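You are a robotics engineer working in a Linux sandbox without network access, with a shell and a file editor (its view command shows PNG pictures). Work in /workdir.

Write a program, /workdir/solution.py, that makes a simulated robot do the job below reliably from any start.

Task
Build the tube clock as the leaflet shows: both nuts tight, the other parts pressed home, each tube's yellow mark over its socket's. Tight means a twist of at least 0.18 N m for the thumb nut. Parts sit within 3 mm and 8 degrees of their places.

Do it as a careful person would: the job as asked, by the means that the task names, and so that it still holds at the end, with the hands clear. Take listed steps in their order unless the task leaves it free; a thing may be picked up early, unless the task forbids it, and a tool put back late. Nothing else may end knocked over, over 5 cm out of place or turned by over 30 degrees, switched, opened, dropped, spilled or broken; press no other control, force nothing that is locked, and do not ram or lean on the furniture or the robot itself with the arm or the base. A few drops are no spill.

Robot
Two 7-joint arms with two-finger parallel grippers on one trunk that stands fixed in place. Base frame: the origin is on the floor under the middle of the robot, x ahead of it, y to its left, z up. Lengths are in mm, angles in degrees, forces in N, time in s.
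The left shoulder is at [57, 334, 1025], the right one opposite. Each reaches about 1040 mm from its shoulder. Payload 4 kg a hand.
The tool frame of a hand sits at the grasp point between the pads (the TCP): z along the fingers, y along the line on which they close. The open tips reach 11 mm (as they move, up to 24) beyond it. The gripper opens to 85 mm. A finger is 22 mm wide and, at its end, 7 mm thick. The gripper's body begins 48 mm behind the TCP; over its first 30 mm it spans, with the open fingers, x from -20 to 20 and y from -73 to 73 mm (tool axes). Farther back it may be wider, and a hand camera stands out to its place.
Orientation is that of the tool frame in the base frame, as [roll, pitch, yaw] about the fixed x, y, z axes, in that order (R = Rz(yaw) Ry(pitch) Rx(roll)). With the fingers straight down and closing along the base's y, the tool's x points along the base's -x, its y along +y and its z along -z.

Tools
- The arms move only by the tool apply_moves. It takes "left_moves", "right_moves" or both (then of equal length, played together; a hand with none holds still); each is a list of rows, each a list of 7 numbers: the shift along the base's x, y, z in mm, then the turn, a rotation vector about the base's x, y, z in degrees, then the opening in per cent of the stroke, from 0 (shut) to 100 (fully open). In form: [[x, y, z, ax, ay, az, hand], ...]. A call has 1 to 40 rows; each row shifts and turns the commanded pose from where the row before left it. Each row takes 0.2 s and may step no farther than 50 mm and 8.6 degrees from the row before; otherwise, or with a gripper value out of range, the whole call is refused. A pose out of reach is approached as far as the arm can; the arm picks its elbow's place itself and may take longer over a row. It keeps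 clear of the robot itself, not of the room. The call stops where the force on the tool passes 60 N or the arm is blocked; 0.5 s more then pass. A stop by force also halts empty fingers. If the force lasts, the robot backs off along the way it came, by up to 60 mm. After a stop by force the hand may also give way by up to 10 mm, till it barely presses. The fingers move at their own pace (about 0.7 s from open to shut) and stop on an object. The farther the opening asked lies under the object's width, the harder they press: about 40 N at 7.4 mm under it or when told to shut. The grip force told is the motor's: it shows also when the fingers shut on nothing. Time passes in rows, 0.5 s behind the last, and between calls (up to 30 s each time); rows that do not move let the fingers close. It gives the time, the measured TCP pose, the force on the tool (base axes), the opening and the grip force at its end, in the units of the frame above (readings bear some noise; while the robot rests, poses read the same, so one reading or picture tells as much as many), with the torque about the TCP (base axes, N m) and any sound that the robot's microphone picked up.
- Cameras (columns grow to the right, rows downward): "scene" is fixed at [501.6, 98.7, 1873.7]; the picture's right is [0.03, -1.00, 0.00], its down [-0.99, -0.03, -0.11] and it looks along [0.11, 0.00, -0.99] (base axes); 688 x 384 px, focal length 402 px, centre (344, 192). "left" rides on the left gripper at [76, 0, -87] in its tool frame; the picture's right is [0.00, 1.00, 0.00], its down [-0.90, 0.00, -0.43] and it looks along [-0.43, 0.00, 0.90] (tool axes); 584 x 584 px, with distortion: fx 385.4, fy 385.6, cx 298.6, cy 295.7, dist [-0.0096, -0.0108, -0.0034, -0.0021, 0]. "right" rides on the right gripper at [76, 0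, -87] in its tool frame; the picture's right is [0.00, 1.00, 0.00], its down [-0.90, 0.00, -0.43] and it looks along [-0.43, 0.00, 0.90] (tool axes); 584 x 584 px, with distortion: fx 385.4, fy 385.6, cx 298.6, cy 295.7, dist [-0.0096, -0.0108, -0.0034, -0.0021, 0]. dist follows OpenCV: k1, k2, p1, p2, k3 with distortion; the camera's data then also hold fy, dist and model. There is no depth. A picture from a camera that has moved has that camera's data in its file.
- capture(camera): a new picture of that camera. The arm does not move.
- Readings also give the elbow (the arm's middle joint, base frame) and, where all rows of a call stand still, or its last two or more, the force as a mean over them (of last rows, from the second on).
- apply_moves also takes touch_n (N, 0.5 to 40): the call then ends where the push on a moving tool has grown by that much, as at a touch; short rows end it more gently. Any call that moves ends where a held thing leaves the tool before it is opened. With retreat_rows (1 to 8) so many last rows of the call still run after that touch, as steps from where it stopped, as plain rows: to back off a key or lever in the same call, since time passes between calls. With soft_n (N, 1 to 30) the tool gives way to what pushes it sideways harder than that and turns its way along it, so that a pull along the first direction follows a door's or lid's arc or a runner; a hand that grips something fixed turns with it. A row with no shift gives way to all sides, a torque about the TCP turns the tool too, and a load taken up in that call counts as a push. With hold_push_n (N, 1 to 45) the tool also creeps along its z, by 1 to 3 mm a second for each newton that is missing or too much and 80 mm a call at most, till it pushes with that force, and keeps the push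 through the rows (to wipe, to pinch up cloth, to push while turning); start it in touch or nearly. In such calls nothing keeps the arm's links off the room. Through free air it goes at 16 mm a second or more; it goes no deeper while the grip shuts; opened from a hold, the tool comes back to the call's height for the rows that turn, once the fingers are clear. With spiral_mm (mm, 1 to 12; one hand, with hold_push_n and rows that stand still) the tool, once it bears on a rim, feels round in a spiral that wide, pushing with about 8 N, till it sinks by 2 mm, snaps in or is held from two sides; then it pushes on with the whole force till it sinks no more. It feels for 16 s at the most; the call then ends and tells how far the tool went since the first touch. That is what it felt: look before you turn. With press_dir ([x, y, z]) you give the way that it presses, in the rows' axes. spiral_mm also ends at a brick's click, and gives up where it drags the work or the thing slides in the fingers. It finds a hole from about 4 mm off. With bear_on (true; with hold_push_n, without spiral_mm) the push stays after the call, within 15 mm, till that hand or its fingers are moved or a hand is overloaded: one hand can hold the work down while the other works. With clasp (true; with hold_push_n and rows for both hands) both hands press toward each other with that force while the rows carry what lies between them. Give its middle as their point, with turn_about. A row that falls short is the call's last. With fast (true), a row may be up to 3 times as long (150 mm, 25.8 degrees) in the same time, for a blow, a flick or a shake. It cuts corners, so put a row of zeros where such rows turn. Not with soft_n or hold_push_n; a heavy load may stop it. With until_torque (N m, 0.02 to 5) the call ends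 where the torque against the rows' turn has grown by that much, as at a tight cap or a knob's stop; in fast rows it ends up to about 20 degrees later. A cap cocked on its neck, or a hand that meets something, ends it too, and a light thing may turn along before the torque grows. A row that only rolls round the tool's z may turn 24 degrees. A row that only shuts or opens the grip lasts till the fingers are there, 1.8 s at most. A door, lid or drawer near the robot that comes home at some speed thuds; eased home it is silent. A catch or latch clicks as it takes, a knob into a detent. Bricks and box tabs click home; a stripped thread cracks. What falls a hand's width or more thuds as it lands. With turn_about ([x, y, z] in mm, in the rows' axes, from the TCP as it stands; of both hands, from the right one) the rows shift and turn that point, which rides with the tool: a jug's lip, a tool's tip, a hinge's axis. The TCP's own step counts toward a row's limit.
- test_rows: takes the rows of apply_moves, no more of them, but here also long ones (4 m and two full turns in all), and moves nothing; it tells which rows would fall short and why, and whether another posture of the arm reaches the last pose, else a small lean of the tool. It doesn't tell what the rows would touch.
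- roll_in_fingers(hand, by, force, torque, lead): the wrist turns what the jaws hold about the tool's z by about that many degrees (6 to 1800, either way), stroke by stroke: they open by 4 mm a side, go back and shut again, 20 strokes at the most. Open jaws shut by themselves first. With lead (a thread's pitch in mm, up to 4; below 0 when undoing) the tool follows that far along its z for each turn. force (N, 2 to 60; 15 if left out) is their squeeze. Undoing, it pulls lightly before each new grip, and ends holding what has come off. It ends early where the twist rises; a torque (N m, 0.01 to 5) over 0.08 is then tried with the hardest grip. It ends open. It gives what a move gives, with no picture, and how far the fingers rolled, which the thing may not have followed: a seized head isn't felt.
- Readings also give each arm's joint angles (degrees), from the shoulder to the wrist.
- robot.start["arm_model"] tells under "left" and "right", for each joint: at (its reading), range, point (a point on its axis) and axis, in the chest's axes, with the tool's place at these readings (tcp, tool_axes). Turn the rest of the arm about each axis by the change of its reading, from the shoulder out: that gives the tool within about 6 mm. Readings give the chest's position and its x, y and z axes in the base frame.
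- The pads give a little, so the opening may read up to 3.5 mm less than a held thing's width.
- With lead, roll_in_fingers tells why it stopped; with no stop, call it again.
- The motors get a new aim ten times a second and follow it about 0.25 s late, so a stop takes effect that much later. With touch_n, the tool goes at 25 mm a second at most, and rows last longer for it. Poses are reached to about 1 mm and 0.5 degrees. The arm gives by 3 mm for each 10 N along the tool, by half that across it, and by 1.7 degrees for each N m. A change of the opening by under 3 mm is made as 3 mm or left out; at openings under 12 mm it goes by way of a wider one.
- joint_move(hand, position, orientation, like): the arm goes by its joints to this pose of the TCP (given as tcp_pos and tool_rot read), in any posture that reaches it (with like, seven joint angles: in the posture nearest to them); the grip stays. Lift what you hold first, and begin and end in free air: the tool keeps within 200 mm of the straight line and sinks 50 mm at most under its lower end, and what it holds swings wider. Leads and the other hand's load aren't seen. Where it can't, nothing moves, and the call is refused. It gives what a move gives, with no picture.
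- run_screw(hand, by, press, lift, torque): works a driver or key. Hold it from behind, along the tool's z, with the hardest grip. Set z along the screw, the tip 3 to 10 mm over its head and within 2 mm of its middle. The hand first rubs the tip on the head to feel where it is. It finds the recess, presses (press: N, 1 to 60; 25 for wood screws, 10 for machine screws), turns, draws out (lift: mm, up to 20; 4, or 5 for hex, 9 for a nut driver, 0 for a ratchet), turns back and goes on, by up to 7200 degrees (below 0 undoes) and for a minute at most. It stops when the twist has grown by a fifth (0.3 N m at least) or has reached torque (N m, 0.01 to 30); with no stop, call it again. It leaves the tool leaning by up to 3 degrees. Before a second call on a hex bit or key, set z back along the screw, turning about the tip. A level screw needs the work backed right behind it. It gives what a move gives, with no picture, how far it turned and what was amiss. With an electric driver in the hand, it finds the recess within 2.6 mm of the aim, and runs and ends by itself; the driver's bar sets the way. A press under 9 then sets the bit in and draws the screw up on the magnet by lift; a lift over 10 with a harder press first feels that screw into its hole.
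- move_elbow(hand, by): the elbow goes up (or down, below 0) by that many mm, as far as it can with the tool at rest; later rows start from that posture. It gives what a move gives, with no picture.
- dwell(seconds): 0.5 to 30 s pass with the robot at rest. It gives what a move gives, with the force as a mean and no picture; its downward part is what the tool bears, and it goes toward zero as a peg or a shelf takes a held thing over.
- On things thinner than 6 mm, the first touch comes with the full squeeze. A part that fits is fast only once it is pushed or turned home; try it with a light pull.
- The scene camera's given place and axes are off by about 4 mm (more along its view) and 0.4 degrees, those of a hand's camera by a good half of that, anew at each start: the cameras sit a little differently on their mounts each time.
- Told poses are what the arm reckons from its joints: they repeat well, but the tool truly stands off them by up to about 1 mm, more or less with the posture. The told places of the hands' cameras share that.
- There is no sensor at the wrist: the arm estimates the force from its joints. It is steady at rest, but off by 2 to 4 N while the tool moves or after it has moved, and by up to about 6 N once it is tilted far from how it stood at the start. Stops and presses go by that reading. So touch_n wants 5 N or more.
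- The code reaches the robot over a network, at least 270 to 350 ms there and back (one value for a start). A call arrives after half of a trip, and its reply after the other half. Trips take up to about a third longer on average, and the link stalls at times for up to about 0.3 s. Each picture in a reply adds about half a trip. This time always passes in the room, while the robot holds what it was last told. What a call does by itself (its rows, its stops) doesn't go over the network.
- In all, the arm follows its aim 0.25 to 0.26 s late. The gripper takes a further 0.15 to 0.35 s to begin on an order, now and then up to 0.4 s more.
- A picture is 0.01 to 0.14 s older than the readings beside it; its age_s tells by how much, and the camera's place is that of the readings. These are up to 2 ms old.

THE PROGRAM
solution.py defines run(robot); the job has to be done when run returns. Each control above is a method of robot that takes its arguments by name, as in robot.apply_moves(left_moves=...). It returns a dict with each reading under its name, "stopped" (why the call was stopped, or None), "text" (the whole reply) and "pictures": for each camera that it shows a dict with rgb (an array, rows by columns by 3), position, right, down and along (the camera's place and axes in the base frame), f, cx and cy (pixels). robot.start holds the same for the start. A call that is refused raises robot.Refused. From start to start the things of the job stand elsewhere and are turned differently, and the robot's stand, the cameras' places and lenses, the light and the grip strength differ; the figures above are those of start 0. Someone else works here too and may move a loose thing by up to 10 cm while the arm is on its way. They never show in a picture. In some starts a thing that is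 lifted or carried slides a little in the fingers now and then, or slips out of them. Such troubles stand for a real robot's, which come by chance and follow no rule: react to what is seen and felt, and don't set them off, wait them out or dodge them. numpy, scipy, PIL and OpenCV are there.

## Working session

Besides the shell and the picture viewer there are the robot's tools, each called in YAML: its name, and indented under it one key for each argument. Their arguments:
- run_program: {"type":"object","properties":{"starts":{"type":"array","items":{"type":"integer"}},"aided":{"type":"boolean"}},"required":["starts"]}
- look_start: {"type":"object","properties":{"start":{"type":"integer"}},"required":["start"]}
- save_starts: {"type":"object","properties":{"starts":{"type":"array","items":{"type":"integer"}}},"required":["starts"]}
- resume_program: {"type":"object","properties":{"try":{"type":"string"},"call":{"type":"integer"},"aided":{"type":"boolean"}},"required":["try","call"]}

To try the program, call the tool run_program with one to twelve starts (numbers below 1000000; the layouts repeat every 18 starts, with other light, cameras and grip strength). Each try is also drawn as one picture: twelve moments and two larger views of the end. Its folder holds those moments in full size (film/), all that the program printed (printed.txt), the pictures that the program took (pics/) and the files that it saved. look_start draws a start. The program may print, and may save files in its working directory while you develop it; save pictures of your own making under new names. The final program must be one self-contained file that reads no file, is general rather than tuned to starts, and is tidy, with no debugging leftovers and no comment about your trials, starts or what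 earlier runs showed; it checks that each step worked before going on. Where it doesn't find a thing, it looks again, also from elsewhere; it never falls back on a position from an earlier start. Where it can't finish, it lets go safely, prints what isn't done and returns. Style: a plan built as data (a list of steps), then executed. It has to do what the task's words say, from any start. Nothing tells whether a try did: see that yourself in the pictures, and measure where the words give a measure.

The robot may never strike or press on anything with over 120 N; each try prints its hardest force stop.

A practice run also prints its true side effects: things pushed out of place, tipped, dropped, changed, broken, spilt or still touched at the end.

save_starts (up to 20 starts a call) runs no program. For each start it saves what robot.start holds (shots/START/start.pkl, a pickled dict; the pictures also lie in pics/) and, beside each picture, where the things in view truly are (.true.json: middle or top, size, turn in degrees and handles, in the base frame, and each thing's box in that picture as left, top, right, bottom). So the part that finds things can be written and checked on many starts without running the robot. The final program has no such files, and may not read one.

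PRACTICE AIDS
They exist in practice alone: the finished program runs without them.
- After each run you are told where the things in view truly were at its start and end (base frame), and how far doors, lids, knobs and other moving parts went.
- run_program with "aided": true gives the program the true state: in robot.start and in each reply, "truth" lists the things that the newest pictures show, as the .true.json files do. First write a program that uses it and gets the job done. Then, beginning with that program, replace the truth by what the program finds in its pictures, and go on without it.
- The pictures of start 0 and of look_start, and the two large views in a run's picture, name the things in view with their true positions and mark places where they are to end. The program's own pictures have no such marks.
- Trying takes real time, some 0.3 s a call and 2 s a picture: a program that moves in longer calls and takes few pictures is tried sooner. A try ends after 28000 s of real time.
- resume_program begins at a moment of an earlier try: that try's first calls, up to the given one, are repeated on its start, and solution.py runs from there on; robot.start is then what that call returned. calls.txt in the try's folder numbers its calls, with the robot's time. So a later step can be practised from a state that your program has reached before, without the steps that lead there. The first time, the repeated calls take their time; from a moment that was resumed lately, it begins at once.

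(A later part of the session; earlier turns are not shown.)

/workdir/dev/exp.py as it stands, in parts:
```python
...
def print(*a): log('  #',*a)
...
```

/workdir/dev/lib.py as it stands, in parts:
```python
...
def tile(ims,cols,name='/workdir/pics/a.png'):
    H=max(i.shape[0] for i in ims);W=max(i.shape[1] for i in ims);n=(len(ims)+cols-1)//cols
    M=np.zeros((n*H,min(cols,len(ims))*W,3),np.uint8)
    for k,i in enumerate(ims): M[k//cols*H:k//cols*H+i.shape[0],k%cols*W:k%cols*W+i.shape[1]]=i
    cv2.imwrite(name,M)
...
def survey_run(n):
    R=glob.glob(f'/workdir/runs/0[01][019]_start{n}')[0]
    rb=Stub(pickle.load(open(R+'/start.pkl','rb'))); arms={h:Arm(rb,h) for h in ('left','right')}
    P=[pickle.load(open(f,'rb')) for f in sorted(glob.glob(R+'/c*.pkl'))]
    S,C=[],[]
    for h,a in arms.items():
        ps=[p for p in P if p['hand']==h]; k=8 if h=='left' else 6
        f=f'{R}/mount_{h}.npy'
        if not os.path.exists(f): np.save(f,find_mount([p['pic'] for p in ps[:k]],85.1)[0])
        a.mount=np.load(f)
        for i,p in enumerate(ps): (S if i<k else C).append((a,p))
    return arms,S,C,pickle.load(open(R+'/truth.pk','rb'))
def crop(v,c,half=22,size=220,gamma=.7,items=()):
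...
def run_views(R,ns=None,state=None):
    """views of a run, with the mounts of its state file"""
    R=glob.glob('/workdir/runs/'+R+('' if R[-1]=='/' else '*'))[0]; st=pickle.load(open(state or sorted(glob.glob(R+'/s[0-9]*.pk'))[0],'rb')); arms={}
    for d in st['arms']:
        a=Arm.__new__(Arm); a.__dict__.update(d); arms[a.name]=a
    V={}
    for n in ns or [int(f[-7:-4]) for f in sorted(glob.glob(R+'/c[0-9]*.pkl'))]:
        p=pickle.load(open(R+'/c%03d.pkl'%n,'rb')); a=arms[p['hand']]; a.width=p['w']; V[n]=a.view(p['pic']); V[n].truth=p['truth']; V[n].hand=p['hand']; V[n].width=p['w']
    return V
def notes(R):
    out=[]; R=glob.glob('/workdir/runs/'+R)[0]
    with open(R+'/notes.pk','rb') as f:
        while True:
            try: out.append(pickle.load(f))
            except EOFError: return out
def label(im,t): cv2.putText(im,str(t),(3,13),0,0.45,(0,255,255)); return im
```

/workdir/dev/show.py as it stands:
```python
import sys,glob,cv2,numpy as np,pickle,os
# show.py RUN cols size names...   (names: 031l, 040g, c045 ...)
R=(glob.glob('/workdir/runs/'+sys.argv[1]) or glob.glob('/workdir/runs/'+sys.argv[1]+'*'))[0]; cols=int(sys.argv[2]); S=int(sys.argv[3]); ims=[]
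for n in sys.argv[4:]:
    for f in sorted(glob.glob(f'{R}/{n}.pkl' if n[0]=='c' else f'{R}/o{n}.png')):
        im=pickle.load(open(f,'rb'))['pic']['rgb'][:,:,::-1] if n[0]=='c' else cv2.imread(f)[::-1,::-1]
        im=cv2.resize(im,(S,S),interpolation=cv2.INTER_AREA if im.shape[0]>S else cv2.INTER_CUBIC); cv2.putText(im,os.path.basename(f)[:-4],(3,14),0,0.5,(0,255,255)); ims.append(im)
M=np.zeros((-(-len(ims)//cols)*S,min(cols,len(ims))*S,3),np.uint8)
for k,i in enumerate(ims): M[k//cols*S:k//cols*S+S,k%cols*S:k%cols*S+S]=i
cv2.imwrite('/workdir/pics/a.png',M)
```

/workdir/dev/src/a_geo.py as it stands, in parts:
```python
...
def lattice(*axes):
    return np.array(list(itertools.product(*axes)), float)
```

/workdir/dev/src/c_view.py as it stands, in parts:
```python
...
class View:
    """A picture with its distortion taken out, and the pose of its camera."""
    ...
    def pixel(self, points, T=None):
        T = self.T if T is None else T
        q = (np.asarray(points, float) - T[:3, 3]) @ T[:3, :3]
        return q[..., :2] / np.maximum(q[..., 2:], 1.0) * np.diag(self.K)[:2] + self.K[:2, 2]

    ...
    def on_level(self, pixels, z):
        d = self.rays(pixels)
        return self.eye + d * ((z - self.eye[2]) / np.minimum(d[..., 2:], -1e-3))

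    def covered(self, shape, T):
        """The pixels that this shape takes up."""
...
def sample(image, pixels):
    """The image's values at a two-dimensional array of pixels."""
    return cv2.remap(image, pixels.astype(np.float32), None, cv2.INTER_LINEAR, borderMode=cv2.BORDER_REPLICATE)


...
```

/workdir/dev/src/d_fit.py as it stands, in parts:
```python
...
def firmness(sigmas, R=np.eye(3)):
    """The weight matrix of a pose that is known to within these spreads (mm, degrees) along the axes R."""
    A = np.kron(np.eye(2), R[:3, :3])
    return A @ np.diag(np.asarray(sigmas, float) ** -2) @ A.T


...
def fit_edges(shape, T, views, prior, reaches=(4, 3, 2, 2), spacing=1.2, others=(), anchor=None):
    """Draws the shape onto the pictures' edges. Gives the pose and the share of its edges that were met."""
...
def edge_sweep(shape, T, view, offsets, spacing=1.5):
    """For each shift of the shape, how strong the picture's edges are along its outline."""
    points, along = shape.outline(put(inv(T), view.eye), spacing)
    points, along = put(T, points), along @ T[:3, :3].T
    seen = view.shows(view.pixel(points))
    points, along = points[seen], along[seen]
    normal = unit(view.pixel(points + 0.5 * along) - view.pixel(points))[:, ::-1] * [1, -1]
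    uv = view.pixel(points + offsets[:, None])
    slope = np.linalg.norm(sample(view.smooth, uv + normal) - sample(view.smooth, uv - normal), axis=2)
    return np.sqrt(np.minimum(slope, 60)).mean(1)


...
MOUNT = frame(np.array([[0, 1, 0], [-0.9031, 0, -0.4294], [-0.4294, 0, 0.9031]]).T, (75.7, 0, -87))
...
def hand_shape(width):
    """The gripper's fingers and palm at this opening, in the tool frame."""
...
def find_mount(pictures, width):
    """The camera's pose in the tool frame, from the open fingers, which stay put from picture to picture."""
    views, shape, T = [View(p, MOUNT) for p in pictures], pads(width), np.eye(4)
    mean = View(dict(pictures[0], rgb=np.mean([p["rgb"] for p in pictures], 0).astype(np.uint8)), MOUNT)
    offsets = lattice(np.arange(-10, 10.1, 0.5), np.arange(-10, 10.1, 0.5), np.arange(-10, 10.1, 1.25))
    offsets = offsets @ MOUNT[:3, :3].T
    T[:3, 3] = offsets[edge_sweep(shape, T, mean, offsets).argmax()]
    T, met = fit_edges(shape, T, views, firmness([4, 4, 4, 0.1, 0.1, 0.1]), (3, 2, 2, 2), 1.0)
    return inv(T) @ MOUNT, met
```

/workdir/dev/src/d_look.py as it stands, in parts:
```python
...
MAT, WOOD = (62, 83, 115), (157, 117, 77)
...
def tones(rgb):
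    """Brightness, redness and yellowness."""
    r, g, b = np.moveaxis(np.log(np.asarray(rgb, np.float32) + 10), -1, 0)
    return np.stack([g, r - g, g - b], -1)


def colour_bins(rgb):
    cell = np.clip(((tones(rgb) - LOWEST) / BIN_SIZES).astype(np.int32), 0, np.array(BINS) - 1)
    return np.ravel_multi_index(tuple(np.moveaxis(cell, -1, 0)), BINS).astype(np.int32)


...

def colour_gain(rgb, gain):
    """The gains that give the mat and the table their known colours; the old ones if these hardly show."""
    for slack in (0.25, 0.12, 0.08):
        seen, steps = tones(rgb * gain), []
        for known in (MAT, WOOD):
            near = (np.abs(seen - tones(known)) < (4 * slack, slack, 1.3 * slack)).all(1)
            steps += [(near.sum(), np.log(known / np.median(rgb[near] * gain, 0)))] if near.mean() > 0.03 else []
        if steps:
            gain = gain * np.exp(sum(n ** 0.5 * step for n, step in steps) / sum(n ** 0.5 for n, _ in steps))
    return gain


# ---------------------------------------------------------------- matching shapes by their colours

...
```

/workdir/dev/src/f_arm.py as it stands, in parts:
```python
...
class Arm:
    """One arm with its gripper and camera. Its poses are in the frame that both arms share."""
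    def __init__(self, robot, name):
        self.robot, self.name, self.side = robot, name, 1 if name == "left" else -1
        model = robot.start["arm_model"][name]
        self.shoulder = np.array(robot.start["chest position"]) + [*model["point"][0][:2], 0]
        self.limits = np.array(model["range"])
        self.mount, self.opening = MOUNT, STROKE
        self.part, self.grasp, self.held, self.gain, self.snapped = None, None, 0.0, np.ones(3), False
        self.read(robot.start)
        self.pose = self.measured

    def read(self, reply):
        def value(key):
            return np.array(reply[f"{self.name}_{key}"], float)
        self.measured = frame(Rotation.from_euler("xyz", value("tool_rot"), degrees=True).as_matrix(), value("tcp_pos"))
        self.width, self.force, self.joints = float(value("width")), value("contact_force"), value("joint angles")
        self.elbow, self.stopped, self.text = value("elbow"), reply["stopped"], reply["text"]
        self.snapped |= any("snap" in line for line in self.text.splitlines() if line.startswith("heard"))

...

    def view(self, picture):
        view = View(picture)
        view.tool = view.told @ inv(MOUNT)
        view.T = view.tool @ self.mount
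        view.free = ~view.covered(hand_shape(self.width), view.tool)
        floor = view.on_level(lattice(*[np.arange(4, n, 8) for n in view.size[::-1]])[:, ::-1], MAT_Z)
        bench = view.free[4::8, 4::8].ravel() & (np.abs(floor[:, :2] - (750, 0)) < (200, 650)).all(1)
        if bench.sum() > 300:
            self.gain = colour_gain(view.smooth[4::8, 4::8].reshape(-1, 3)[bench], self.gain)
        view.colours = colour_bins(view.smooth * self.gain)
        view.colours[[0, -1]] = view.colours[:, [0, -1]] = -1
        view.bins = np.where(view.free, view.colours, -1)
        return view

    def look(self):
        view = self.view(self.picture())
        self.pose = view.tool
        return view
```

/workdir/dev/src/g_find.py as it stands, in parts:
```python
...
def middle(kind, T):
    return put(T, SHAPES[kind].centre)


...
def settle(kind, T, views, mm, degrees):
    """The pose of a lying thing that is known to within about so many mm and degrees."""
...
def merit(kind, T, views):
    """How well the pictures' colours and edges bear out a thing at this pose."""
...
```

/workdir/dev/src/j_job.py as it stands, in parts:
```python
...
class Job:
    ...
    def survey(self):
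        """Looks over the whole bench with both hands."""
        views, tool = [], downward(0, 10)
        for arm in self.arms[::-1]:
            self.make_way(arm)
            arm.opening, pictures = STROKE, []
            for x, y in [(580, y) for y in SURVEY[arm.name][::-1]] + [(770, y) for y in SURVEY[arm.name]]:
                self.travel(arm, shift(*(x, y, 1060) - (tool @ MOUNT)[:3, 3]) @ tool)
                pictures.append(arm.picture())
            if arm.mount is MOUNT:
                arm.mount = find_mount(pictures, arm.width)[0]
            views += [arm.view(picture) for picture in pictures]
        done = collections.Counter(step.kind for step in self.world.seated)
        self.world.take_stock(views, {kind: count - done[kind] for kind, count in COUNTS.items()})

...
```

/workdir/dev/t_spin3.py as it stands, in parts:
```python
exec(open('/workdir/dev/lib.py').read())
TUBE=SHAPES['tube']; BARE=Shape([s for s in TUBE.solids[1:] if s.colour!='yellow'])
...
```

```bash
cd /workdir && python - <<'E'
import re
p='dev/src/d_look.py'; s=open(p).read()
old=s[s.index('def colour_gain'):s.index('# ---------------------------------------------------------------- matching shapes by their colours')]
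new='''def colour_gain(rgb, gain, slacks=((0.6, 0.09, 0.11), (0.35, 0.08, 0.1))):
    """The gains, not far from those given, that lend the mat and the table among these pixels their known colours."""
    for slack in slacks:
        seen, steps = tones(rgb * gain), []
        for known in (MAT, WOOD):
            near = (np.abs(seen - tones(known)) < slack).all(1)
            steps += [(near.sum(), np.log(known / np.median(rgb[near] * gain, 0)))] if near.sum() > 60 else []
        if steps:
            gain = gain * np.exp(sum(n ** 0.5 * step for n, step in steps) / sum(n ** 0.5 for n, _ in steps))
    return gain


'''
open(p,'w').write(s.replace(old,new))
p='dev/src/f_arm.py'; s=open(p).read()
old=s[s.index('    def view(self, picture):'):s.index('    def look(self):')]
new='''    def calibrate(self, pictures):
        """Finds the camera's seat on the hand and its colour cast from pictures of the bench."""
        self.mount = find_mount(pictures, self.width)
        slacks = (0.7, 0.17, 0.2), (0.5, 0.1, 0.12), (0.35, 0.08, 0.1)
        self.cast = np.median([colour_gain(self.view(picture).bench, np.ones(3), slacks) for picture in pictures], 0)

    def view(self, picture):
        view = View(picture)
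        view.tool = view.told @ inv(MOUNT)
        view.T = view.tool @ self.mount
        view.free = ~view.covered(hand_shape(self.width), view.tool)
        floor = view.on_level(lattice(*[np.arange(4, n, 8) for n in view.size[::-1]])[:, ::-1], MAT_Z)
        bench = view.free[4::8, 4::8].ravel() & (np.abs(floor[:, :2] - (750, 0)) < (280, 650)).all(1)
        view.bench = view.smooth[4::8, 4::8].reshape(-1, 3)[bench]
        view.colours = colour_bins(view.smooth * colour_gain(view.bench, self.cast))
        view.colours[[0, -1]] = view.colours[:, [0, -1]] = -1
        view.bins = np.where(view.free, view.colours, -1)
        return view

'''
s=s.replace(old,new).replace("self.part, self.grasp, self.held, self.gain, self.snapped = None, None, 0.0, np.ones(3), False","self.part, self.grasp, self.held, self.cast, self.snapped = None, None, 0.0, np.ones(3), False")
open(p,'w').write(s)
p='dev/src/j_job.py'; s=open(p).read()
s=s.replace("arm.mount = find_mount(pictures, arm.width)[0]","arm.calibrate(pictures)")
open(p,'w').write(s)
p='dev/src/d_fit.py'; s=open(p).read()
s=s.replace('''    uv = view.pixel(points + offsets[:, None])
    slope = np.linalg.norm(sample(view.smooth, uv + normal) - sample(view.smooth, uv - normal), axis=2)
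    return np.sqrt(np.minimum(slope, 60)).mean(1)
''','''    strengths = []
    for first in range(0, len(offsets), 500):
        uv = view.pixel(points + offsets[first:first + 500, None])
        slope = np.linalg.norm(sample(view.smooth, uv + normal) - sample(view.smooth, uv - normal), axis=2)
        strengths.append(np.sqrt(np.minimum(slope, 60)).mean(1))
    return np.concatenate(strengths)
''').replace('''    T, met = fit_edges(shape, T, views, firmness([4, 4, 4, 0.1, 0.1, 0.1]), (3, 2, 2, 2), 1.0)
    return inv(T) @ MOUNT, met''','''    T, _ = fit_edges(shape, T, views, firmness([4, 4, 4, 0.1, 0.1, 0.1]), (3, 2, 2, 2), 1.0)
    return inv(T) @ MOUNT''')
open(p,'w').write(s)
p='dev/lib.py'; s=open(p).read()
s=s.replace("find_mount([p['pic'] for p in ps[:k]],85.1)[0])","find_mount([p['pic'] for p in ps[:k]],85.1))").replace("        a.mount=np.load(f)\n","        a.mount=np.load(f); recast(a,[p['pic'] for p in ps[:k]])\n")
s=s.replace("        a=Arm.__new__(Arm); a.__dict__.update(d); arms[a.name]=a\n    V={}","        a=Arm.__new__(Arm); a.__dict__.update(d); arms[a.name]=a\n        if 'cast' not in d: recast(a,[p['pic'] for p in (pickle.load(open(f,'rb')) for f in sorted(glob.glob(R+'/c[0-9]*.pkl'))[:14]) if p['hand']==a.name])\n    V={}")
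s+='''def recast(a,pics):
    a.cast=np.ones(3); a.width=85.1
    a.cast=np.median([colour_gain(a.view(p).bench,np.ones(3),((0.7,0.17,0.2),(0.5,0.1,0.12),(0.35,0.08,0.1))) for p in pics],0)
'''
open(p,'w').write(s)
E
cat > dev/x.py <<'E'
exec(open('/workdir/dev/lib.py').read())
ims=[]
for r in (4,11,12,9,16):
    R='017_start%d'%r; N=[x for x in notes(R) if x[1]=='locate' and x[5]<0.72 and x[6]<20]
    V=run_views(R+'/',[x[0] for x in N])
    for x in N:
        v=V[x[0]]; print(r,x[0],x[2],round(x[5],2),'-> now',round(merit(x[2],x[4],[v]),2),'prior',round(merit(x[2],settle(x[2],x[3],[v],2.5,8),[v]),2),middle(x[2],x[3]).round())
        if r!=4: ims.append(label(crop(v,middle(x[2],x[3]),50,250,items=[(SHAPES[x[2]],x[4])]),'%d %d'%(r,x[0])))
tile(ims,6)
E
python dev/x.py
```

```text
4 34 driver 0.3 -> now 1.07 prior 1.09 [491. -19. 770.]
4 42 driver 0.02 -> now 0.19 prior 1.07 [490. -18. 770.]
4 50 driver 0.08 -> now 0.17 prior 1.06 [490. -18. 770.]
4 58 driver 0.21 -> now 0.22 prior 1.09 [490. -18. 770.]
4 66 driver 0.24 -> now 0.05 prior 1.04 [490. -18. 770.]
4 74 driver 0.26 -> now 0.01 prior 1.08 [490. -18. 770.]
11 235 tube 0.53 -> now 0.47 prior 0.96 [484. 160. 774.]
11 243 tube 0.18 -> now -0.09 prior 0.88 [483. 160. 773.]
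11 251 tube 0.06 -> now -0.04 prior 0.87 [485. 159. 773.]
11 259 tube 0.13 -> now -0.04 prior 0.82 [485. 160. 773.]
11 295 tube 0.1 -> now 0.0 prior 0.87 [484. 161. 774.]
11 303 tube 0.14 -> now -0.04 prior 0.85 [483. 160. 773.]
11 311 tube 0.17 -> now -0.1 prior 0.87 [483. 160. 773.]
11 319 tube 0.17 -> now -0.14 prior 0.89 [483. 160. 773.]
11 327 tube 0.09 -> now -0.06 prior 0.84 [483. 160. 773.]
11 335 tube 0.19 -> now -0.15 prior 0.85 [483. 160. 773.]
12 183 knob 0.05 -> now 0.05 prior 0.05 [ 571. -103.  771.]
12 219 knob 0.61 -> now 0.63 prior 0.76 [570. -49. 772.]
12 281 lamp 0.72 -> now 0.7 prior 0.68 [633. 263. 792.]
12 302 tube 0.68 -> now 0.6 prior 0.53 [567. 123. 772.]
9 453 tube 0.05 -> now 0.05 prior 0.05 [552. 268. 772.]
16 125 nut 0.7 -> now 0.72 prior 0.81 [ 508. -255.  770.]
16 552 tube 0.23 -> now 0.21 prior 0.21 [528. 115. 772.]
```

View /workdir/pics/a.png

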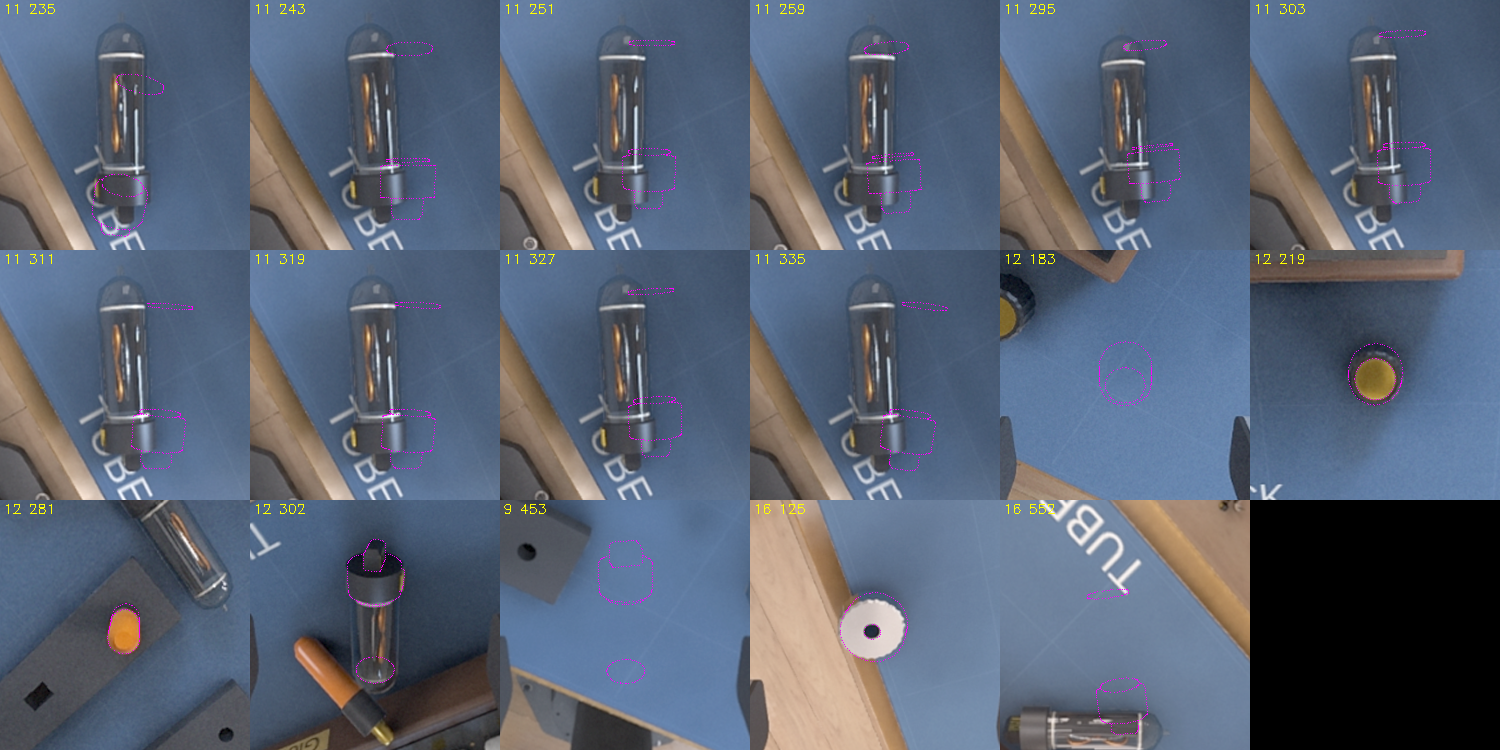

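```bash
cd /workdir && awk '/== state .* lamp 1/{on=1} /== state .* tube 1/{exit} on' runs/017_start12/log.txt | cut -c1-200; ls runs/017_start12 | grep -v -E '^[cos][0-9]'
```

```text
== state 254 lamp 1
  pick 0.0 left tilt 0 w 11.2 gape 16.0 flaw 0.0 0s
  pick 0.0 left tilt 1 w 11.2 gape 16.0 flaw 0.0 0s
255 apply r [419.1, -480.4, 1059.3] F [-0.1, 2.6, -0.9] w 28.6 0 J [3, 92, -1, 77, 24] t 907
256 apply l [572.1, 223.8, 904.2] F [-0.2, -0.6, -0.4] w 56.8 0 J [14, 83, -9, 62, -107] t 911
  locate 257 lamp 8 [-0.2 -0.1  0.1 -0.3 -0.1  1.9] 0.74 err [ 0.6 -0.7 -0.9] tilt 0/0 0s
  pick 0.0 left tilt 0 w 11.2 gape 16.0 flaw 0.0 0s
258 apply l [562.3, 262.7, 863.2] F [0.8, 0.0, 0.1] w 56.8 0 J [14, 89, -10, 55, -103] t 913
  locate 259 lamp 8 [ 0.2  0.1  0.1  0.2 -0.1  1.1] 0.81 err [ 0.7 -0.7 -0.8] tilt 0/0 0s
  pick 0.1 left tilt 0 w 11.2 gape 16.0 flaw 0.0 0s
260 apply l [562.4, 263.6, 842.6] F [0.6, -0.5, 0.2] w 27.5 0 J [14, 91, -11, 51, -103] t 916
261 apply l touch_n=8 [562.8, 263.6, 817.4] F [0.5, 0.5, 0.4] M [-0.01, 0.13, 0.08] w 27.5 0 J [14, 92, -12, 48, -103] t 917
262 apply l [562.8, 263.7, 817.4] F [0.3, 0.6, 0.4] w 10.9 44 J [14, 92, -12, 48, -103] t 919
263 apply l [563.6, 263.6, 847.8] F [-0.5, -0.2, -0.7] w 10.9 44 J [14, 91, -11, 52, -103] t 921
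  grasp 264 [-13.5   0.1  -3.4   0.2 -31.3  -0. ] 0.6 err [ 0.9  0.5 -2.2] tilt 0/31
  move seat
265 apply l [618.6, 93.7, 867.3] F [-0.4, -2.0, 0.8] w 10.9 44 J [8, 103, 31, 14, -52] t 926
  grasp 266 [-0.1  0.  -0.1  0.  -0.   0. ] 0.6 err [ 1.5 -0.8 -1.1] tilt 32/0
  base 266 [-0.   0.4 -0.1  0. ] 0.86 [662.8  49.1 762.3] [[662.0, 50.0]]
267 apply l [618.2, 94.4, 856.9] F [-0.9, -3.3, -1.0] w 10.9 44 J [8, 103, 31, 13, -52] t 928
  grasp 268 [-0.  0. -0.  0. -0.  0.] 0.59 err [ 1.6 -0.9 -1.6] tilt 31/0
  base 268 [-0.1  0.2 -0.   0. ] 0.84 [662.7  49.3 762.2] [[662.0, 50.0]]
269 apply l touch_n=7 [618.1, 94.9, 842.6] F [-1.8, -1.0, 4.8] M [0.31, -0.13, 0.18] w 10.9 44 J [11, 104, 31, 11, -54] t 934
  # touch [ 0.3  0.2 -0.7  0.2 -0.2  0.2]
270 apply l hold_push_n=32 press_dir=[0, 0, -1] [617.6, 94.7, 842.1] F [-13.2, 3.9, 31.0] M [0.48, -0.18, 0.34] w 10.9 44 J [14, 105, 31, 9, -55] t 935
  # pushed -1.0
271 apply l [617.6, 94.5, 842.0] F [-1.0, -2.0, -0.6] w 18.4 0 J [14, 105, 31, 8, -55] t 938
272 apply l [618.1, 95.4, 866.6] F [-1.2, -1.6, -0.8] w 18.4 0 J [9, 103, 30, 14, -51] t 940
273 apply l [617.9, 95.4, 866.2] F [-1.1, -1.5, -1.1] w 0.0 36 J [9, 103, 30, 14, -51] t 942
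274 apply l [631.7, 92.8, 884.3] F [-0.2, 0.7, 0.6] w 0.0 35 J [-5, 59, 3, 71, -19] t 944
275 apply l touch_n=7 [630.9, 92.8, 871.6] F [0.1, 1.2, 0.2] M [-0.19, -0.02, 0.03] w 0.0 35 J [-5, 60, 4, 69, -19] t 948
276 apply l hold_push_n=36 press_dir=[0, 0, -1] [631.1, 92.7, 847.6] F [-1.1, 0.6, 0.0] M [-0.06, -0.08, 0.1] w 0.0 35 J [-4, 62, 4, 66, -19] t 950
277 apply l [631.2, 92.6, 848.2] F [-1.2, 0.6, 0.0] w 0.0 36 J [-4, 62, 4, 66, -19] t 951
278 apply l [631.7, 93.6, 892.2] F [-0.2, 0.5, -1.1] w 0.0 35 J [-5, 58, 3, 72, -19] t 953
  base 279 [ 0.5  0.1 -0.2 -0. ] 0.77 [663.2  49.4 762.1] []
  # confirm -0.18 False
== state 279 lamp 2
  pick 0.0 left tilt 1 w 11.2 gape 16.0 flaw 0.0 0s
280 apply l [601.9, 288.6, 905.2] F [0.5, 0.1, 0.0] w 56.4 0 J [-14, 79, 10, 63, 30] t 956
  locate 281 lamp 8 [-0.1  0.3  1.7  0.5  0.6  0.6] 0.72 err [ 0.9 -0.7  1. ] tilt 0/0 0s
  pick 0.0 left tilt 0 w 11.2 gape 16.0 flaw 0.0 0s
282 apply l [633.8, 264.3, 857.2] F [-0.2, 0.4, 0.5] w 56.4 0 J [-13, 72, 10, 62, 27] t 959
  locate 283 lamp 8 [ 0.2 -0.1 -0.3 -0.1 -0.1 -2.7] 0.84 err [ 1.  -0.8  0.7] tilt 0/0 0s
  pick 0.0 left tilt 0 w 11.2 gape 16.0 flaw 0.0 0s
284 apply l [632.9, 263.2, 837.4] F [0.3, -1.1, -0.8] w 27.5 0 J [-13, 74, 11, 59, 29] t 961
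285 apply l touch_n=8 [632.3, 263.5, 813.2] F [-0.6, -0.2, -0.1] M [0.04, -0.06, 0.1] w 27.5 0 J [-13, 76, 12, 56, 29] t 963
286 apply l [632.0, 262.5, 813.3] F [-0.6, -0.4, -0.4] w 10.9 44 J [-13, 76, 12, 56, 29] t 965
287 apply l [632.3, 262.9, 843.4] F [-0.4, 0.0, -1.1] w 10.9 44 J [-13, 74, 11, 60, 29] t 967
  grasp 288 [ 0.8  0.2  0.6 -0.1 -0.1 -0. ] 0.57 err [ 0.7 -1.6  1.4] tilt 0/0
  move seat
289 apply l [632.9, 5.9, 864.1] F [-0.3, -0.3, 0.2] w 10.9 44 J [-39, 46, 35, 80, 140] t 974
  grasp 290 [ 0.  -0.   0.1 -0.1 -0.  -0. ] 0.63 err [-1.  -0.7  1.5] tilt 0/0
  base 290 [-0.  -0.3  0.1  0. ] 0.69 [663.1  49.1 762.2] []
291 apply l [632.8, 4.3, 852.4] F [0.3, 0.5, 0.0] w 10.9 44 J [-41, 47, 36, 79, 140] t 976
  grasp 292 [-0.  -0.  -0.  -0.  -0.1 -0. ] 0.67 err [-1.  -0.3  1. ] tilt 1/0
  base 292 [-0.3 -0.  -0.1 -0. ] 0.67 [662.8  49.  762.1] []
293 apply l touch_n=7 [631.9, 4.8, 842.5] F [-0.3, 0.4, 1.1] M [0.03, 0.0, 0.11] w 10.9 44 J [-41, 48, 36, 78, 140] t 981
    > stopped in row 16 (left hand): TOUCH
  # touch [-1.  -0.2  3.1 -0.1  0.1 -0.4]
294 apply l hold_push_n=32 press_dir=[0, 0, -1] [631.7, 4.8, 841.2] F [-10.6, 7.1, 28.6] M [0.34, 0.32, 0.16] w 10.9 44 J [-41, 48, 36, 78, 140] t 983
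    > heard: snap
  # pushed 1.8
295 apply l [631.7, 4.9, 841.1] F [-0.1, 0.8, 0.6] w 18.4 0 J [-41, 48, 36, 78, 139] t 985
296 apply l [632.1, 4.6, 866.2] F [0.5, -0.2, -1.5] w 18.4 0 J [-41, 46, 36, 80, 140] t 987
  base 297 [ 0.  -0.2 -0.1  0. ] 0.67 [662.9  48.8 762. ] []
  # confirm 0.74 True
calls.txt
film
film.png
log.txt
notes.pk
pics
printed.txt
solution.py
start.pkl
```

```bash
cd /workdir && grep -B9 -m1 "stopped on its way: None" runs/017_start1/log.txt | cut -c1-220; echo; grep -B8 -m2 "stopped on its way: None" runs/017_start5/log.txt | cut -c1-220; echo; grep -B12 -m1 "can't get at it" runs/017_start7/log.txt | cut -c1-200; echo; grep -B8 -m1 "in the way" runs/017_start0/log.txt | cut -c1-200; echo; head -12 runs/017_start6/log.txt | cut -c1-260
```

```text
    > stopped in row 9 (right hand): TOUCH
  # touch [-0.9 -0.1 10.8 -0.2  0.2 -0.3]
424 apply r hold_push_n=10 press_dir=[0, 0, -1] spiral_mm=3 [586.9, 18.7, 862.1] F [4.6, -1.2, 10.2] M [-0.16, -0.07, 0.0] w 18.4 32 J [-28, 52, 17, 76, 105] t 1446
    > the right tool went since the first touch: [-0.9, -1.5, -0.5]
  # spiral [-1.5 -1.1 10.   0.2 -0.6  0.9]
425 apply r [586.4, 19.0, 862.3] F [5.6, -0.4, 2.4] w 18.4 33 J [-28, 52, 17, 76, 105] t 1448
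  # tube 2: the tube doesn't go in
  move pass
426 apply r [635.7, -68.3, 935.9] F [0.7, 1.9, 1.8] w 18.4 33 J [-11, 75, -67, 76, -84] t 1457
  # tube 2: the right arm was stopped on its way: None

334 apply l touch_n=7 [659.6, 127.1, 861.3] F [0.5, 0.3, -0.8] M [0.18, 0.12, -0.05] w 18.9 26 J [2, 56, -8, 71, 89] t 1130
    > stopped in row 10 (left hand): TOUCH
  # touch [-0.8  0.1 10.4  0.3  0.1  0.3]
335 apply l hold_push_n=10 press_dir=[0, 0, -1] spiral_mm=3 [657.4, 125.5, 860.4] F [3.1, 2.0, 6.3] M [0.19, 0.2, 0.03] w 18.9 26 J [0, 57, -7, 70, 89] t 1148
    > the left tool went since the first touch: [-2.3, -1.7, -0.8]
  # spiral [-2.5 -1.7  9.5  0.1 -0.5 -0.8]
336 apply l [654.9, 124.3, 861.8] F [0.7, 0.6, -0.3] w 18.9 26 J [0, 57, -7, 71, 88] t 1150
337 apply l [657.9, 126.1, 869.5] F [0.7, -0.7, -0.1] w 18.9 26 J [-1, 55, -6, 73, 87] t 1153
  # tube 2: the left arm was stopped on its way: None
--
351 apply l touch_n=7 [661.6, 128.7, 859.7] F [0.8, -0.3, -0.1] M [0.24, 0.31, 0.04] w 18.9 26 J [-6, 55, -7, 71, 97] t 1185
    > stopped in row 8 (left hand): TOUCH
  # touch [-0.  -0.6 12.9 -0.3  0.1 -0. ]
352 apply l hold_push_n=10 press_dir=[0, 0, -1] spiral_mm=3 [660.3, 126.5, 859.3] F [2.7, 2.7, 5.7] M [0.3, 0.36, -0.12] w 18.9 26 J [-8, 56, -6, 71, 97] t 1203
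    > the left tool went since the first touch: [-1.5, -2.2, -0.4]
  # spiral [-1.3 -2.5 12.4 -0.   0.  -0.7]
353 apply l [658.9, 125.2, 859.3] F [1.5, 1.0, 3.1] w 18.9 26 J [-8, 56, -6, 70, 96] t 1204
354 apply l [658.9, 126.1, 865.6] F [1.0, 0.0, -0.7] w 18.9 26 J [-8, 56, -6, 71, 95] t 1208
  # tube 2: the left arm was stopped on its way: None

71 apply r hold_push_n=32 press_dir=[0, 0, -1] [738.0, 37.0, 822.1] F [-12.9, -9.1, 25.9] M [0.04, 0.38, -0.06] w 28.1 24 J [-6, 28, -25, 72, -100] t 149
    > heard: snap
  # pushed 0.1
72 apply r [738.0, 37.0, 822.1] F [-0.4, -1.2, 0.5] w 35.5 0 J [-6, 28, -25, 72, -100] t 152
73 apply r [738.1, 38.4, 845.1] F [0.0, -0.9, 0.3] w 35.1 0 J [-5, 24, -24, 75, -102] t 155
  base 74 [-0.2 -0.   0.1  0. ] 0.7 [711.6  50.2 762.9] []
  # confirm 0.54 True
== state 74 power module
  pick 15.2 right tilt 1 w 32 gape 16.0 flaw 2.4 0s
75 apply r [593.9, -396.1, 881.3] F [0.0, -1.4, -0.2] w 77.6 0 J [-18, 81, 14, 60, 20] t 161
  locate 76 power 8 [-0.4 -0.5 -2.   0.5 -0.7 -0.2] 0.9 err [-0.8  0.1 -1.6] tilt 90/91 0s
  pick inf 0s
  # power module: the power lies where the fingers can't get at it

  pick 13.9 left tilt 0 w 20.2 gape 16.0 flaw 0.0 0s
395 apply l [752.7, 242.6, 885.2] F [-1.1, 1.4, -0.2] w 65.6 0 J [-24, 25, 22, 90, 91] t 1311
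  locate 396 tube 8 [-0.2 -0.1  0.4 11.5 48.1 -0.1] 0.97 err [-1.6 -1.8  0. ] tilt 91/90 0s
  pick 13.9 left tilt 0 w 20.2 gape 16.0 flaw 0.0 0s
397 apply l [752.6, 241.7, 884.3] F [-1.1, 2.1, -0.3] w 36.5 0 J [-24, 25, 22, 90, 91] t 1314
398 apply l touch_n=8 [753.7, 242.2, 817.1] F [-1.6, 0.5, 0.4] M [-0.01, -0.42, 0.18] w 36.5 0 J [-23, 33, 22, 80, 89] t 1318
    > stopped in row 17 (left hand): TOUCH
399 apply l [753.0, 241.7, 846.3] F [-1.1, -0.5, -1.7] w 36.5 0 J [-23, 30, 21, 84, 90] t 1320
  # tube 5: something is in the way of the fingers at the tube

1 apply l [420.2, 480.1, 1060.6] F [0.4, 1.8, 1.1] w 85.1 0 J [121, 93, 14, 78, 10] t 5
2 apply r [520.8, -400.8, 961.7] F [0.2, -0.7, -0.6] w 85.1 0 J [8, 100, -6, 51, 15] t 11
4 apply r [520.7, -231.3, 961.5] F [-0.6, -1.6, -0.6] w 85.1 0 J [6, 99, 0, 51, -12] t 14
6 apply r [521.1, -61.2, 961.5] F [-0.5, -1.7, -0.6] w 85.1 0 J [5, 86, 4, 58, -34] t 16
8 apply r [710.8, -62.5, 961.3] F [1.0, 0.2, 1.4] w 85.1 0 J [4, 37, 0, 80, -23] t 19
10 apply r [711.1, -229.0, 961.5] F [-1.0, -1.6, 2.3] w 85.1 0 J [3, 56, 0, 70, -8] t 22
12 apply r [711.3, -400.3, 961.2] F [0.9, -1.7, -0.4] w 85.1 0 J [3, 57, -4, 69, 9] t 24
14 apply r [421.8, -480.4, 1060.6] F [0.2, -1.8, 0.5] w 85.1 0 J [5, 91, -1, 78, 24] t 29
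15 apply l [521.4, 549.8, 962.5] F [0.7, 2.1, 0.9] w 85.1 0 J [128, 92, 26, 59, 6] t 31
17 apply l [520.8, 389.8, 961.9] F [-0.4, 2.1, 1.6] w 85.1 0 J [128, 102, 25, 54, -13] t 33
19 apply l [521.0, 230.1, 961.9] F [-1.2, 2.2, 0.0] w 85.1 0 J [130, 100, 29, 56, -36] t 35
21 apply l [520.9, 71.0, 962.3] F [-0.9, 0.9, 0.8] w 85.1 0 J [119, 88, 44, 68, -64] t 38
```

```bash
cd /workdir && python dev/show.py 017_start7 2 480 c072 c074 072l 074l && cp pics/a.png pics/b.png && python dev/show.py 017_start0 2 480 c394 c396 && python dev/m.py pics/a.png 2 1 pics/b.png pics/a.png 2>&1 | tail -1; cat dev/m.py | head -20
```

```text
#!/usr/bin/env python3
"""montage: m.py out cols scale files[:x0,y0,x1,y1]..."""
import sys,cv2,numpy as np
out,cols,sc=sys.argv[1],int(sys.argv[2]),float(sys.argv[3])
ims=[]
for f in sys.argv[4:]:
    if ':' in f:
        f,b=f.split(':'); b=[int(v) for v in b.split(',')]; im=cv2.imread(f)[b[1]:b[3],b[0]:b[2]]
    else: im=cv2.imread(f)
    ims.append(cv2.resize(im,None,fx=sc,fy=sc,interpolation=cv2.INTER_CUBIC if sc>1 else cv2.INTER_AREA))
H=max(i.shape[0] for i in ims);W=max(i.shape[1] for i in ims)
n=(len(ims)+cols-1)//cols
M=np.zeros((n*H,cols*W,3),np.uint8)
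for k,i in enumerate(ims): M[k//cols*H:k//cols*H+i.shape[0],k%cols*W:k%cols*W+i.shape[1]]=i
cv2.imwrite(out,M)
```

```bash
cd /workdir && cat > dev/x.py <<'E'
exec(open('/workdir/dev/lib.py').read())
V=run_views('017_start0/',[396,389,391]); W=run_views('017_start7/',[76])
N=[x for x in notes('017_start7') if x[0]==76][0]
ims=[V[396].rgb[:,:,::-1],V[391].rgb[:,:,::-1],crop(W[76],middle('power',N[4]),50,584,items=[(SHAPES['power'],N[4])])]
tile(ims,3)
print([ (t['name'],t['centre'],t['size']) for t in V[396].truth])
E
python dev/x.py; grep -E "^(38[5-9]|39[0-4]) |locate (38[5-9]|39)" runs/017_start0/log.txt | cut -c1-150
```

```text
385 apply r [632.9, 34.6, 867.8] F [2.5, -2.3, -3.6] w 18.4 40 J [-21, 39, 18, 80, 80] t 1283
387 apply r touch_n=7 [632.5, 34.8, 858.3] F [0.7, -0.3, -0.7] M [0.38, 0.16, 0.12] w 18.4 40 J [-22, 40, 17, 79, 80] t 1288
388 apply r hold_push_n=32 press_dir=[0, 0, -1] [632.5, 35.5, 857.1] F [-5.6, -5.9, 26.2] M [0.09, 0.65, 0.13] w 18.4 40 J [-21, 40, 17, 78, 80] t 129
389 apply r [632.6, 35.5, 857.0] F [2.3, -1.8, -1.5] w 25.3 0 J [-21, 40, 17, 79, 80] t 1293
390 apply r [633.2, 34.9, 880.6] F [0.3, -2.3, -2.6] w 25.3 0 J [-21, 38, 17, 82, 80] t 1295
392 apply r [420.5, -478.9, 1058.2] F [0.8, -1.6, -3.5] w 25.3 0 J [7, 92, -1, 77, 24] t 1303
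393 apply l [762.1, 280.1, 886.0] F [-1.7, 1.1, 0.3] w 65.6 0 J [-23, 21, 23, 92, 94] t 1308
  locate 394 tube 8 [ 1.1 -0.4  0.4 -2.6 -5.9 -0.5] 0.96 err [-1.1 -1.7 -0.3] tilt 91/90 0s
  locate 396 tube 8 [-0.2 -0.1  0.4 11.5 48.1 -0.1] 0.97 err [-1.6 -1.8  0. ] tilt 91/90 0sTraceback (most recent call last):
  File "/workdir/dev/x.py", line 2, in <module>
    V=run_views('017_start0/',[396,389,391]); W=run_views('017_start7/',[76])
  File "<string>", line 127, in run_views
FileNotFoundError: [Errno 2] No such file or directory: '/workdir/runs/017_start0//c389.pkl'
```

```bash
cd /workdir && sed -i 's/\[396,389,391\]/[396,394]/; s/V\[391\]/V[394]/' dev/x.py && python dev/x.py | cut -c1-900
```

```text
[('cover plate', [689.0, 51.0, 822.0], [244.0, 48.0, 5.0]), ('driver module', [689.0, 114.0, 802.0], [34.0, 24.0, 15.0]), ('timer module', [689.0, 51.0, 802.0], [28.0, 28.0, 14.0]), ('power module', [689.0, -12.0, 805.0], [32.0, 20.0, 22.0]), ('thumb nut', [689.0, 159.0, 832.0], [26.0, 26.0, 15.0]), ('setting knob', [689.0, 20.0, 835.0], [22.0, 22.0, 17.0]), ('colon lamp', [632.0, 7.0, 821.0], [12.0, 12.0, 54.0]), ('thumb nut', [689.0, -57.0, 832.0], [26.0, 26.0, 15.0]), ('setting knob', [689.0, 82.0, 835.0], [22.0, 22.0, 17.0]), ('colon lamp', [632.0, 95.0, 821.0], [12.0, 12.0, 54.0]), ('number tube', [632.0, 153.0, 829.0], [21.0, 21.0, 70.0]), ('number tube', [632.0, 65.0, 829.0], [21.0, 21.0, 70.0]), ('number tube', [632.0, 36.0, 829.0], [21.0, 21.0, 70.0]), ('number tube', [749.0, 223.0, 772.0], [21.0, 21.0, 70.0]), ('number tube', [632.0, 124.0, 829.0], [21.0, 21.0, 70.0]), ('number
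```

View /workdir/pics/a.png

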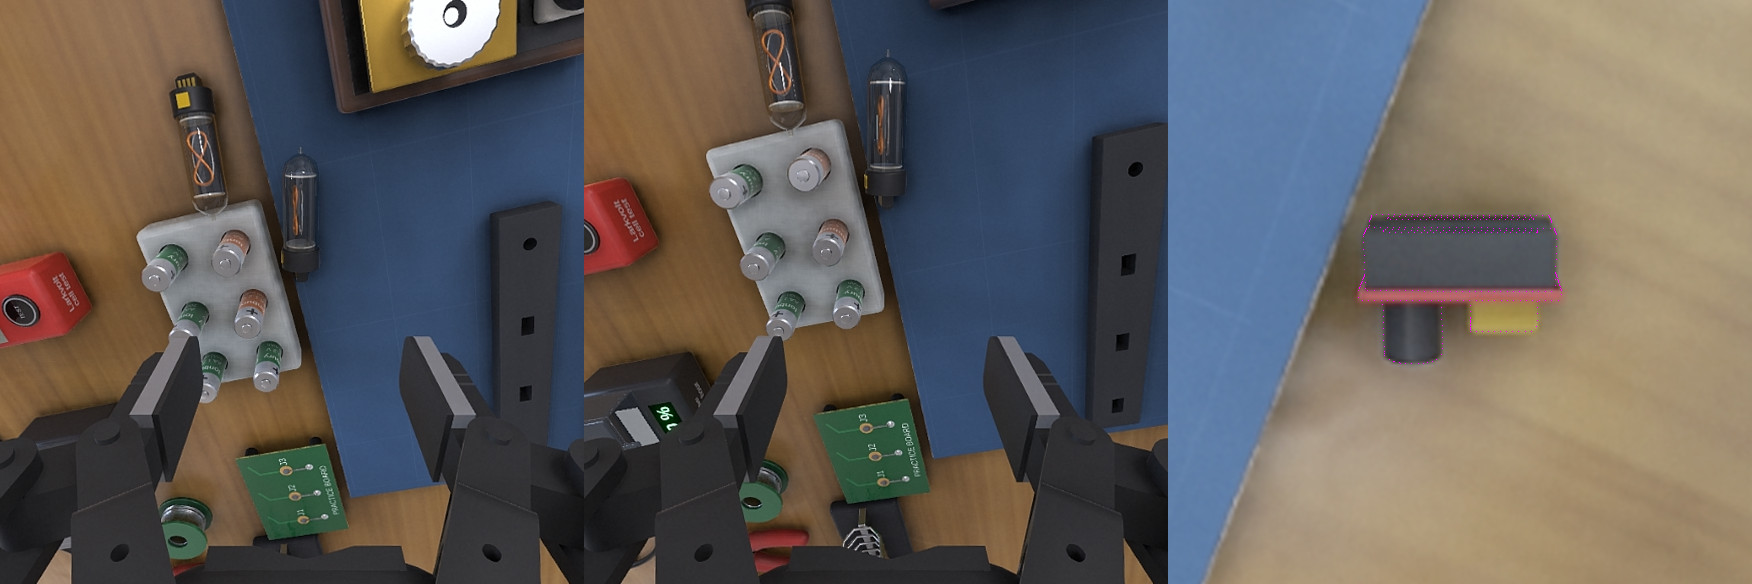

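```bash
cd /workdir && sed -n 13,24p runs/017_start6/log.txt | cut -c1-420; python - <<'E'
import pickle,glob,numpy as np
np.set_printoptions(suppress=True,precision=0,linewidth=170)
for f in sorted(glob.glob('/workdir/runs/01[017]_start*/start.pkl')+glob.glob('/workdir/runs/009_start*/start.pkl'),key=lambda f:int(f.split('start')[1][:-1])):
    s=pickle.load(open(f,'rb')); print(f.split('/')[-2],np.array(s['left_joint angles']),np.array(s['right_joint angles']))
print(s['arm_model']['left']['range'])
E
```

```text
23 apply l [630.6, 71.9, 963.4] F [-1.3, 1.4, -0.2] w 85.1 0 J [90, 65, 76, 95, -62] t 42
    > left hand out of reach, approached as far as the arm can: row 3 (row 3: joint 1 at its end (1 is at the shoulder); short by 4.0 mm and 0.0 degrees)
24 apply l [629.5, 72.7, 973.6] F [0.2, 1.6, 0.6] w 85.1 0 J [94, 65, 72, 93, -61] t 43
    > left hand out of reach, approached as far as the arm can: row 1 (row 1: joint 1 at its end (1 is at the shoulder); short by 23.0 mm and 0.0 degrees)
25 joint_move REFUSED it found no way there; nothing moved
017_start0 [-38.  27. -85.  90.  27.  88. 133.] [ 12.  21. -26.  80.   9.  81. 142.]
017_start1 [-12.  28. -43.  83.  19.  76. 147.] [-18.  31. -56.  80.  26.  82. 142.]
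017_start2 [-51.  36. -96.  84.  36.  98. 140.] [ 44.  16.   0.  78.  -0.  86. 137.]
017_start4 [  2.   7. -18.  87.   2.  86. 160.] [  0.  16. -34.  78.   9.  88. 146.]
017_start5 [-22.  23. -47.  86.  17.  78. 154.] [ -4.  31. -42.  77.  20.  80. 143.]
017_start6 [134. -42.  79.  85.  42. 101. 131.] [  7.  22. -33.  83.  12.  78. 140.]
017_start7 [-26.  24. -73.  82.  23.  90. 135.] [  1.  21. -40.  81.  13.  83. 140.]
017_start9 [-34.  27. -68.  81.  25.  88. 148.] [  8.  23. -33.  84.  13.  76. 138.]
017_start11 [   8.   30.   46.   81.  -22.   78. -142.] [ 36.  16.  -8.  80.   2.  84. 136.]
017_start12 [-38.  24. -69.  79.  23.  91. 152.] [ 20.  22. -18.  79.   7.  80. 142.]
017_start16 [-35.  21. -58.  84.  18.  84. 157.] [ -4.  19. -41.  83.  12.  82. 142.]
017_start17 [-24.  38. -73.  80.  36.  88. 133.] [ -5.  32. -44.  76.  22.  81. 142.]
009_start18 [-48.  34. -91.  82.  34.  97. 142.] [ 28.  23.  -8.  76.   3.  81. 144.]
009_start19 [  6.  18. -29.  80.   9.  85. 145.] [-38.  33. -74.  91.  32.  81. 141.]
010_start20 [128. -30.  78.  93.  30.  93. 129.] [ 41.  17.  -3.  83.   1.  80. 136.]
010_start21 [-14.  23. -39.  83.  15.  79. 154.] [  6.  20. -32.  79.  10.  85. 142.]
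010_start22 [-26.  20. -67.  82.  18.  89. 140.] [-12.  30. -49.  77.  22.  83. 144.]
010_start23 [133. -44.  77.  86.  43. 102. 130.] [  4.  22. -37.  82.  13.  80. 139.]
010_start24 [135. -47.  83.  95.  46.  92. 126.] [ 23.  24. -17.  76.   7.  81. 141.]
010_start25 [-18.  22. -40.  89.  14.  74. 156.] [-11.  29. -46.  80.  21.  80. 145.]
010_start26 [ -4.  12. -31.  89.   6.  81. 153.] [ 20.  23. -20.  77.   8.  81. 141.]
010_start27 [-38.  28. -72.  82.  26.  89. 148.] [ 12.  24. -31.  80.  12.  79. 138.]
010_start28 [  44.   23.   67.   82.  -22.   89. -158.] [ -2.  20. -40.  86.  13.  79. 142.]
010_start29 [-54.  35. -94.  88.  35.  94. 142.] [ 34.  16. -11.  83.   3.  82. 135.]
010_start30 [ -8.  16. -22.  85.   6.  80. 166.] [  0.  31. -36.  74.  18.  81. 145.]
010_start31 [-10.   8. -32.  89.   4.  84. 158.] [  8.  24. -33.  83.  13.  77. 138.]
011_start32 [-16.  26. -47.  82.  19.  79. 149.] [  2.  23. -40.  83.  15.  80. 138.]
011_start33 [-26.  20. -47.  84.  15.  82. 158.] [  6.  22. -34.  81.  12.  81. 140.]
011_start34 [-51.  35. -94.  84.  36.  97. 141.] [ 19.  22. -21.  74.   8.  85. 141.]
011_start35 [-21.  21. -43.  87.  15.  78. 157.] [ 15.  20. -22.  76.   7.  86. 144.]
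[[-175.0, 175.0], [-126.0, 126.0], [-175.0, 175.0], [2.0, 145.0], [-175.0, 175.0], [-117.0, 117.0], [-175.0, 175.0]]
```

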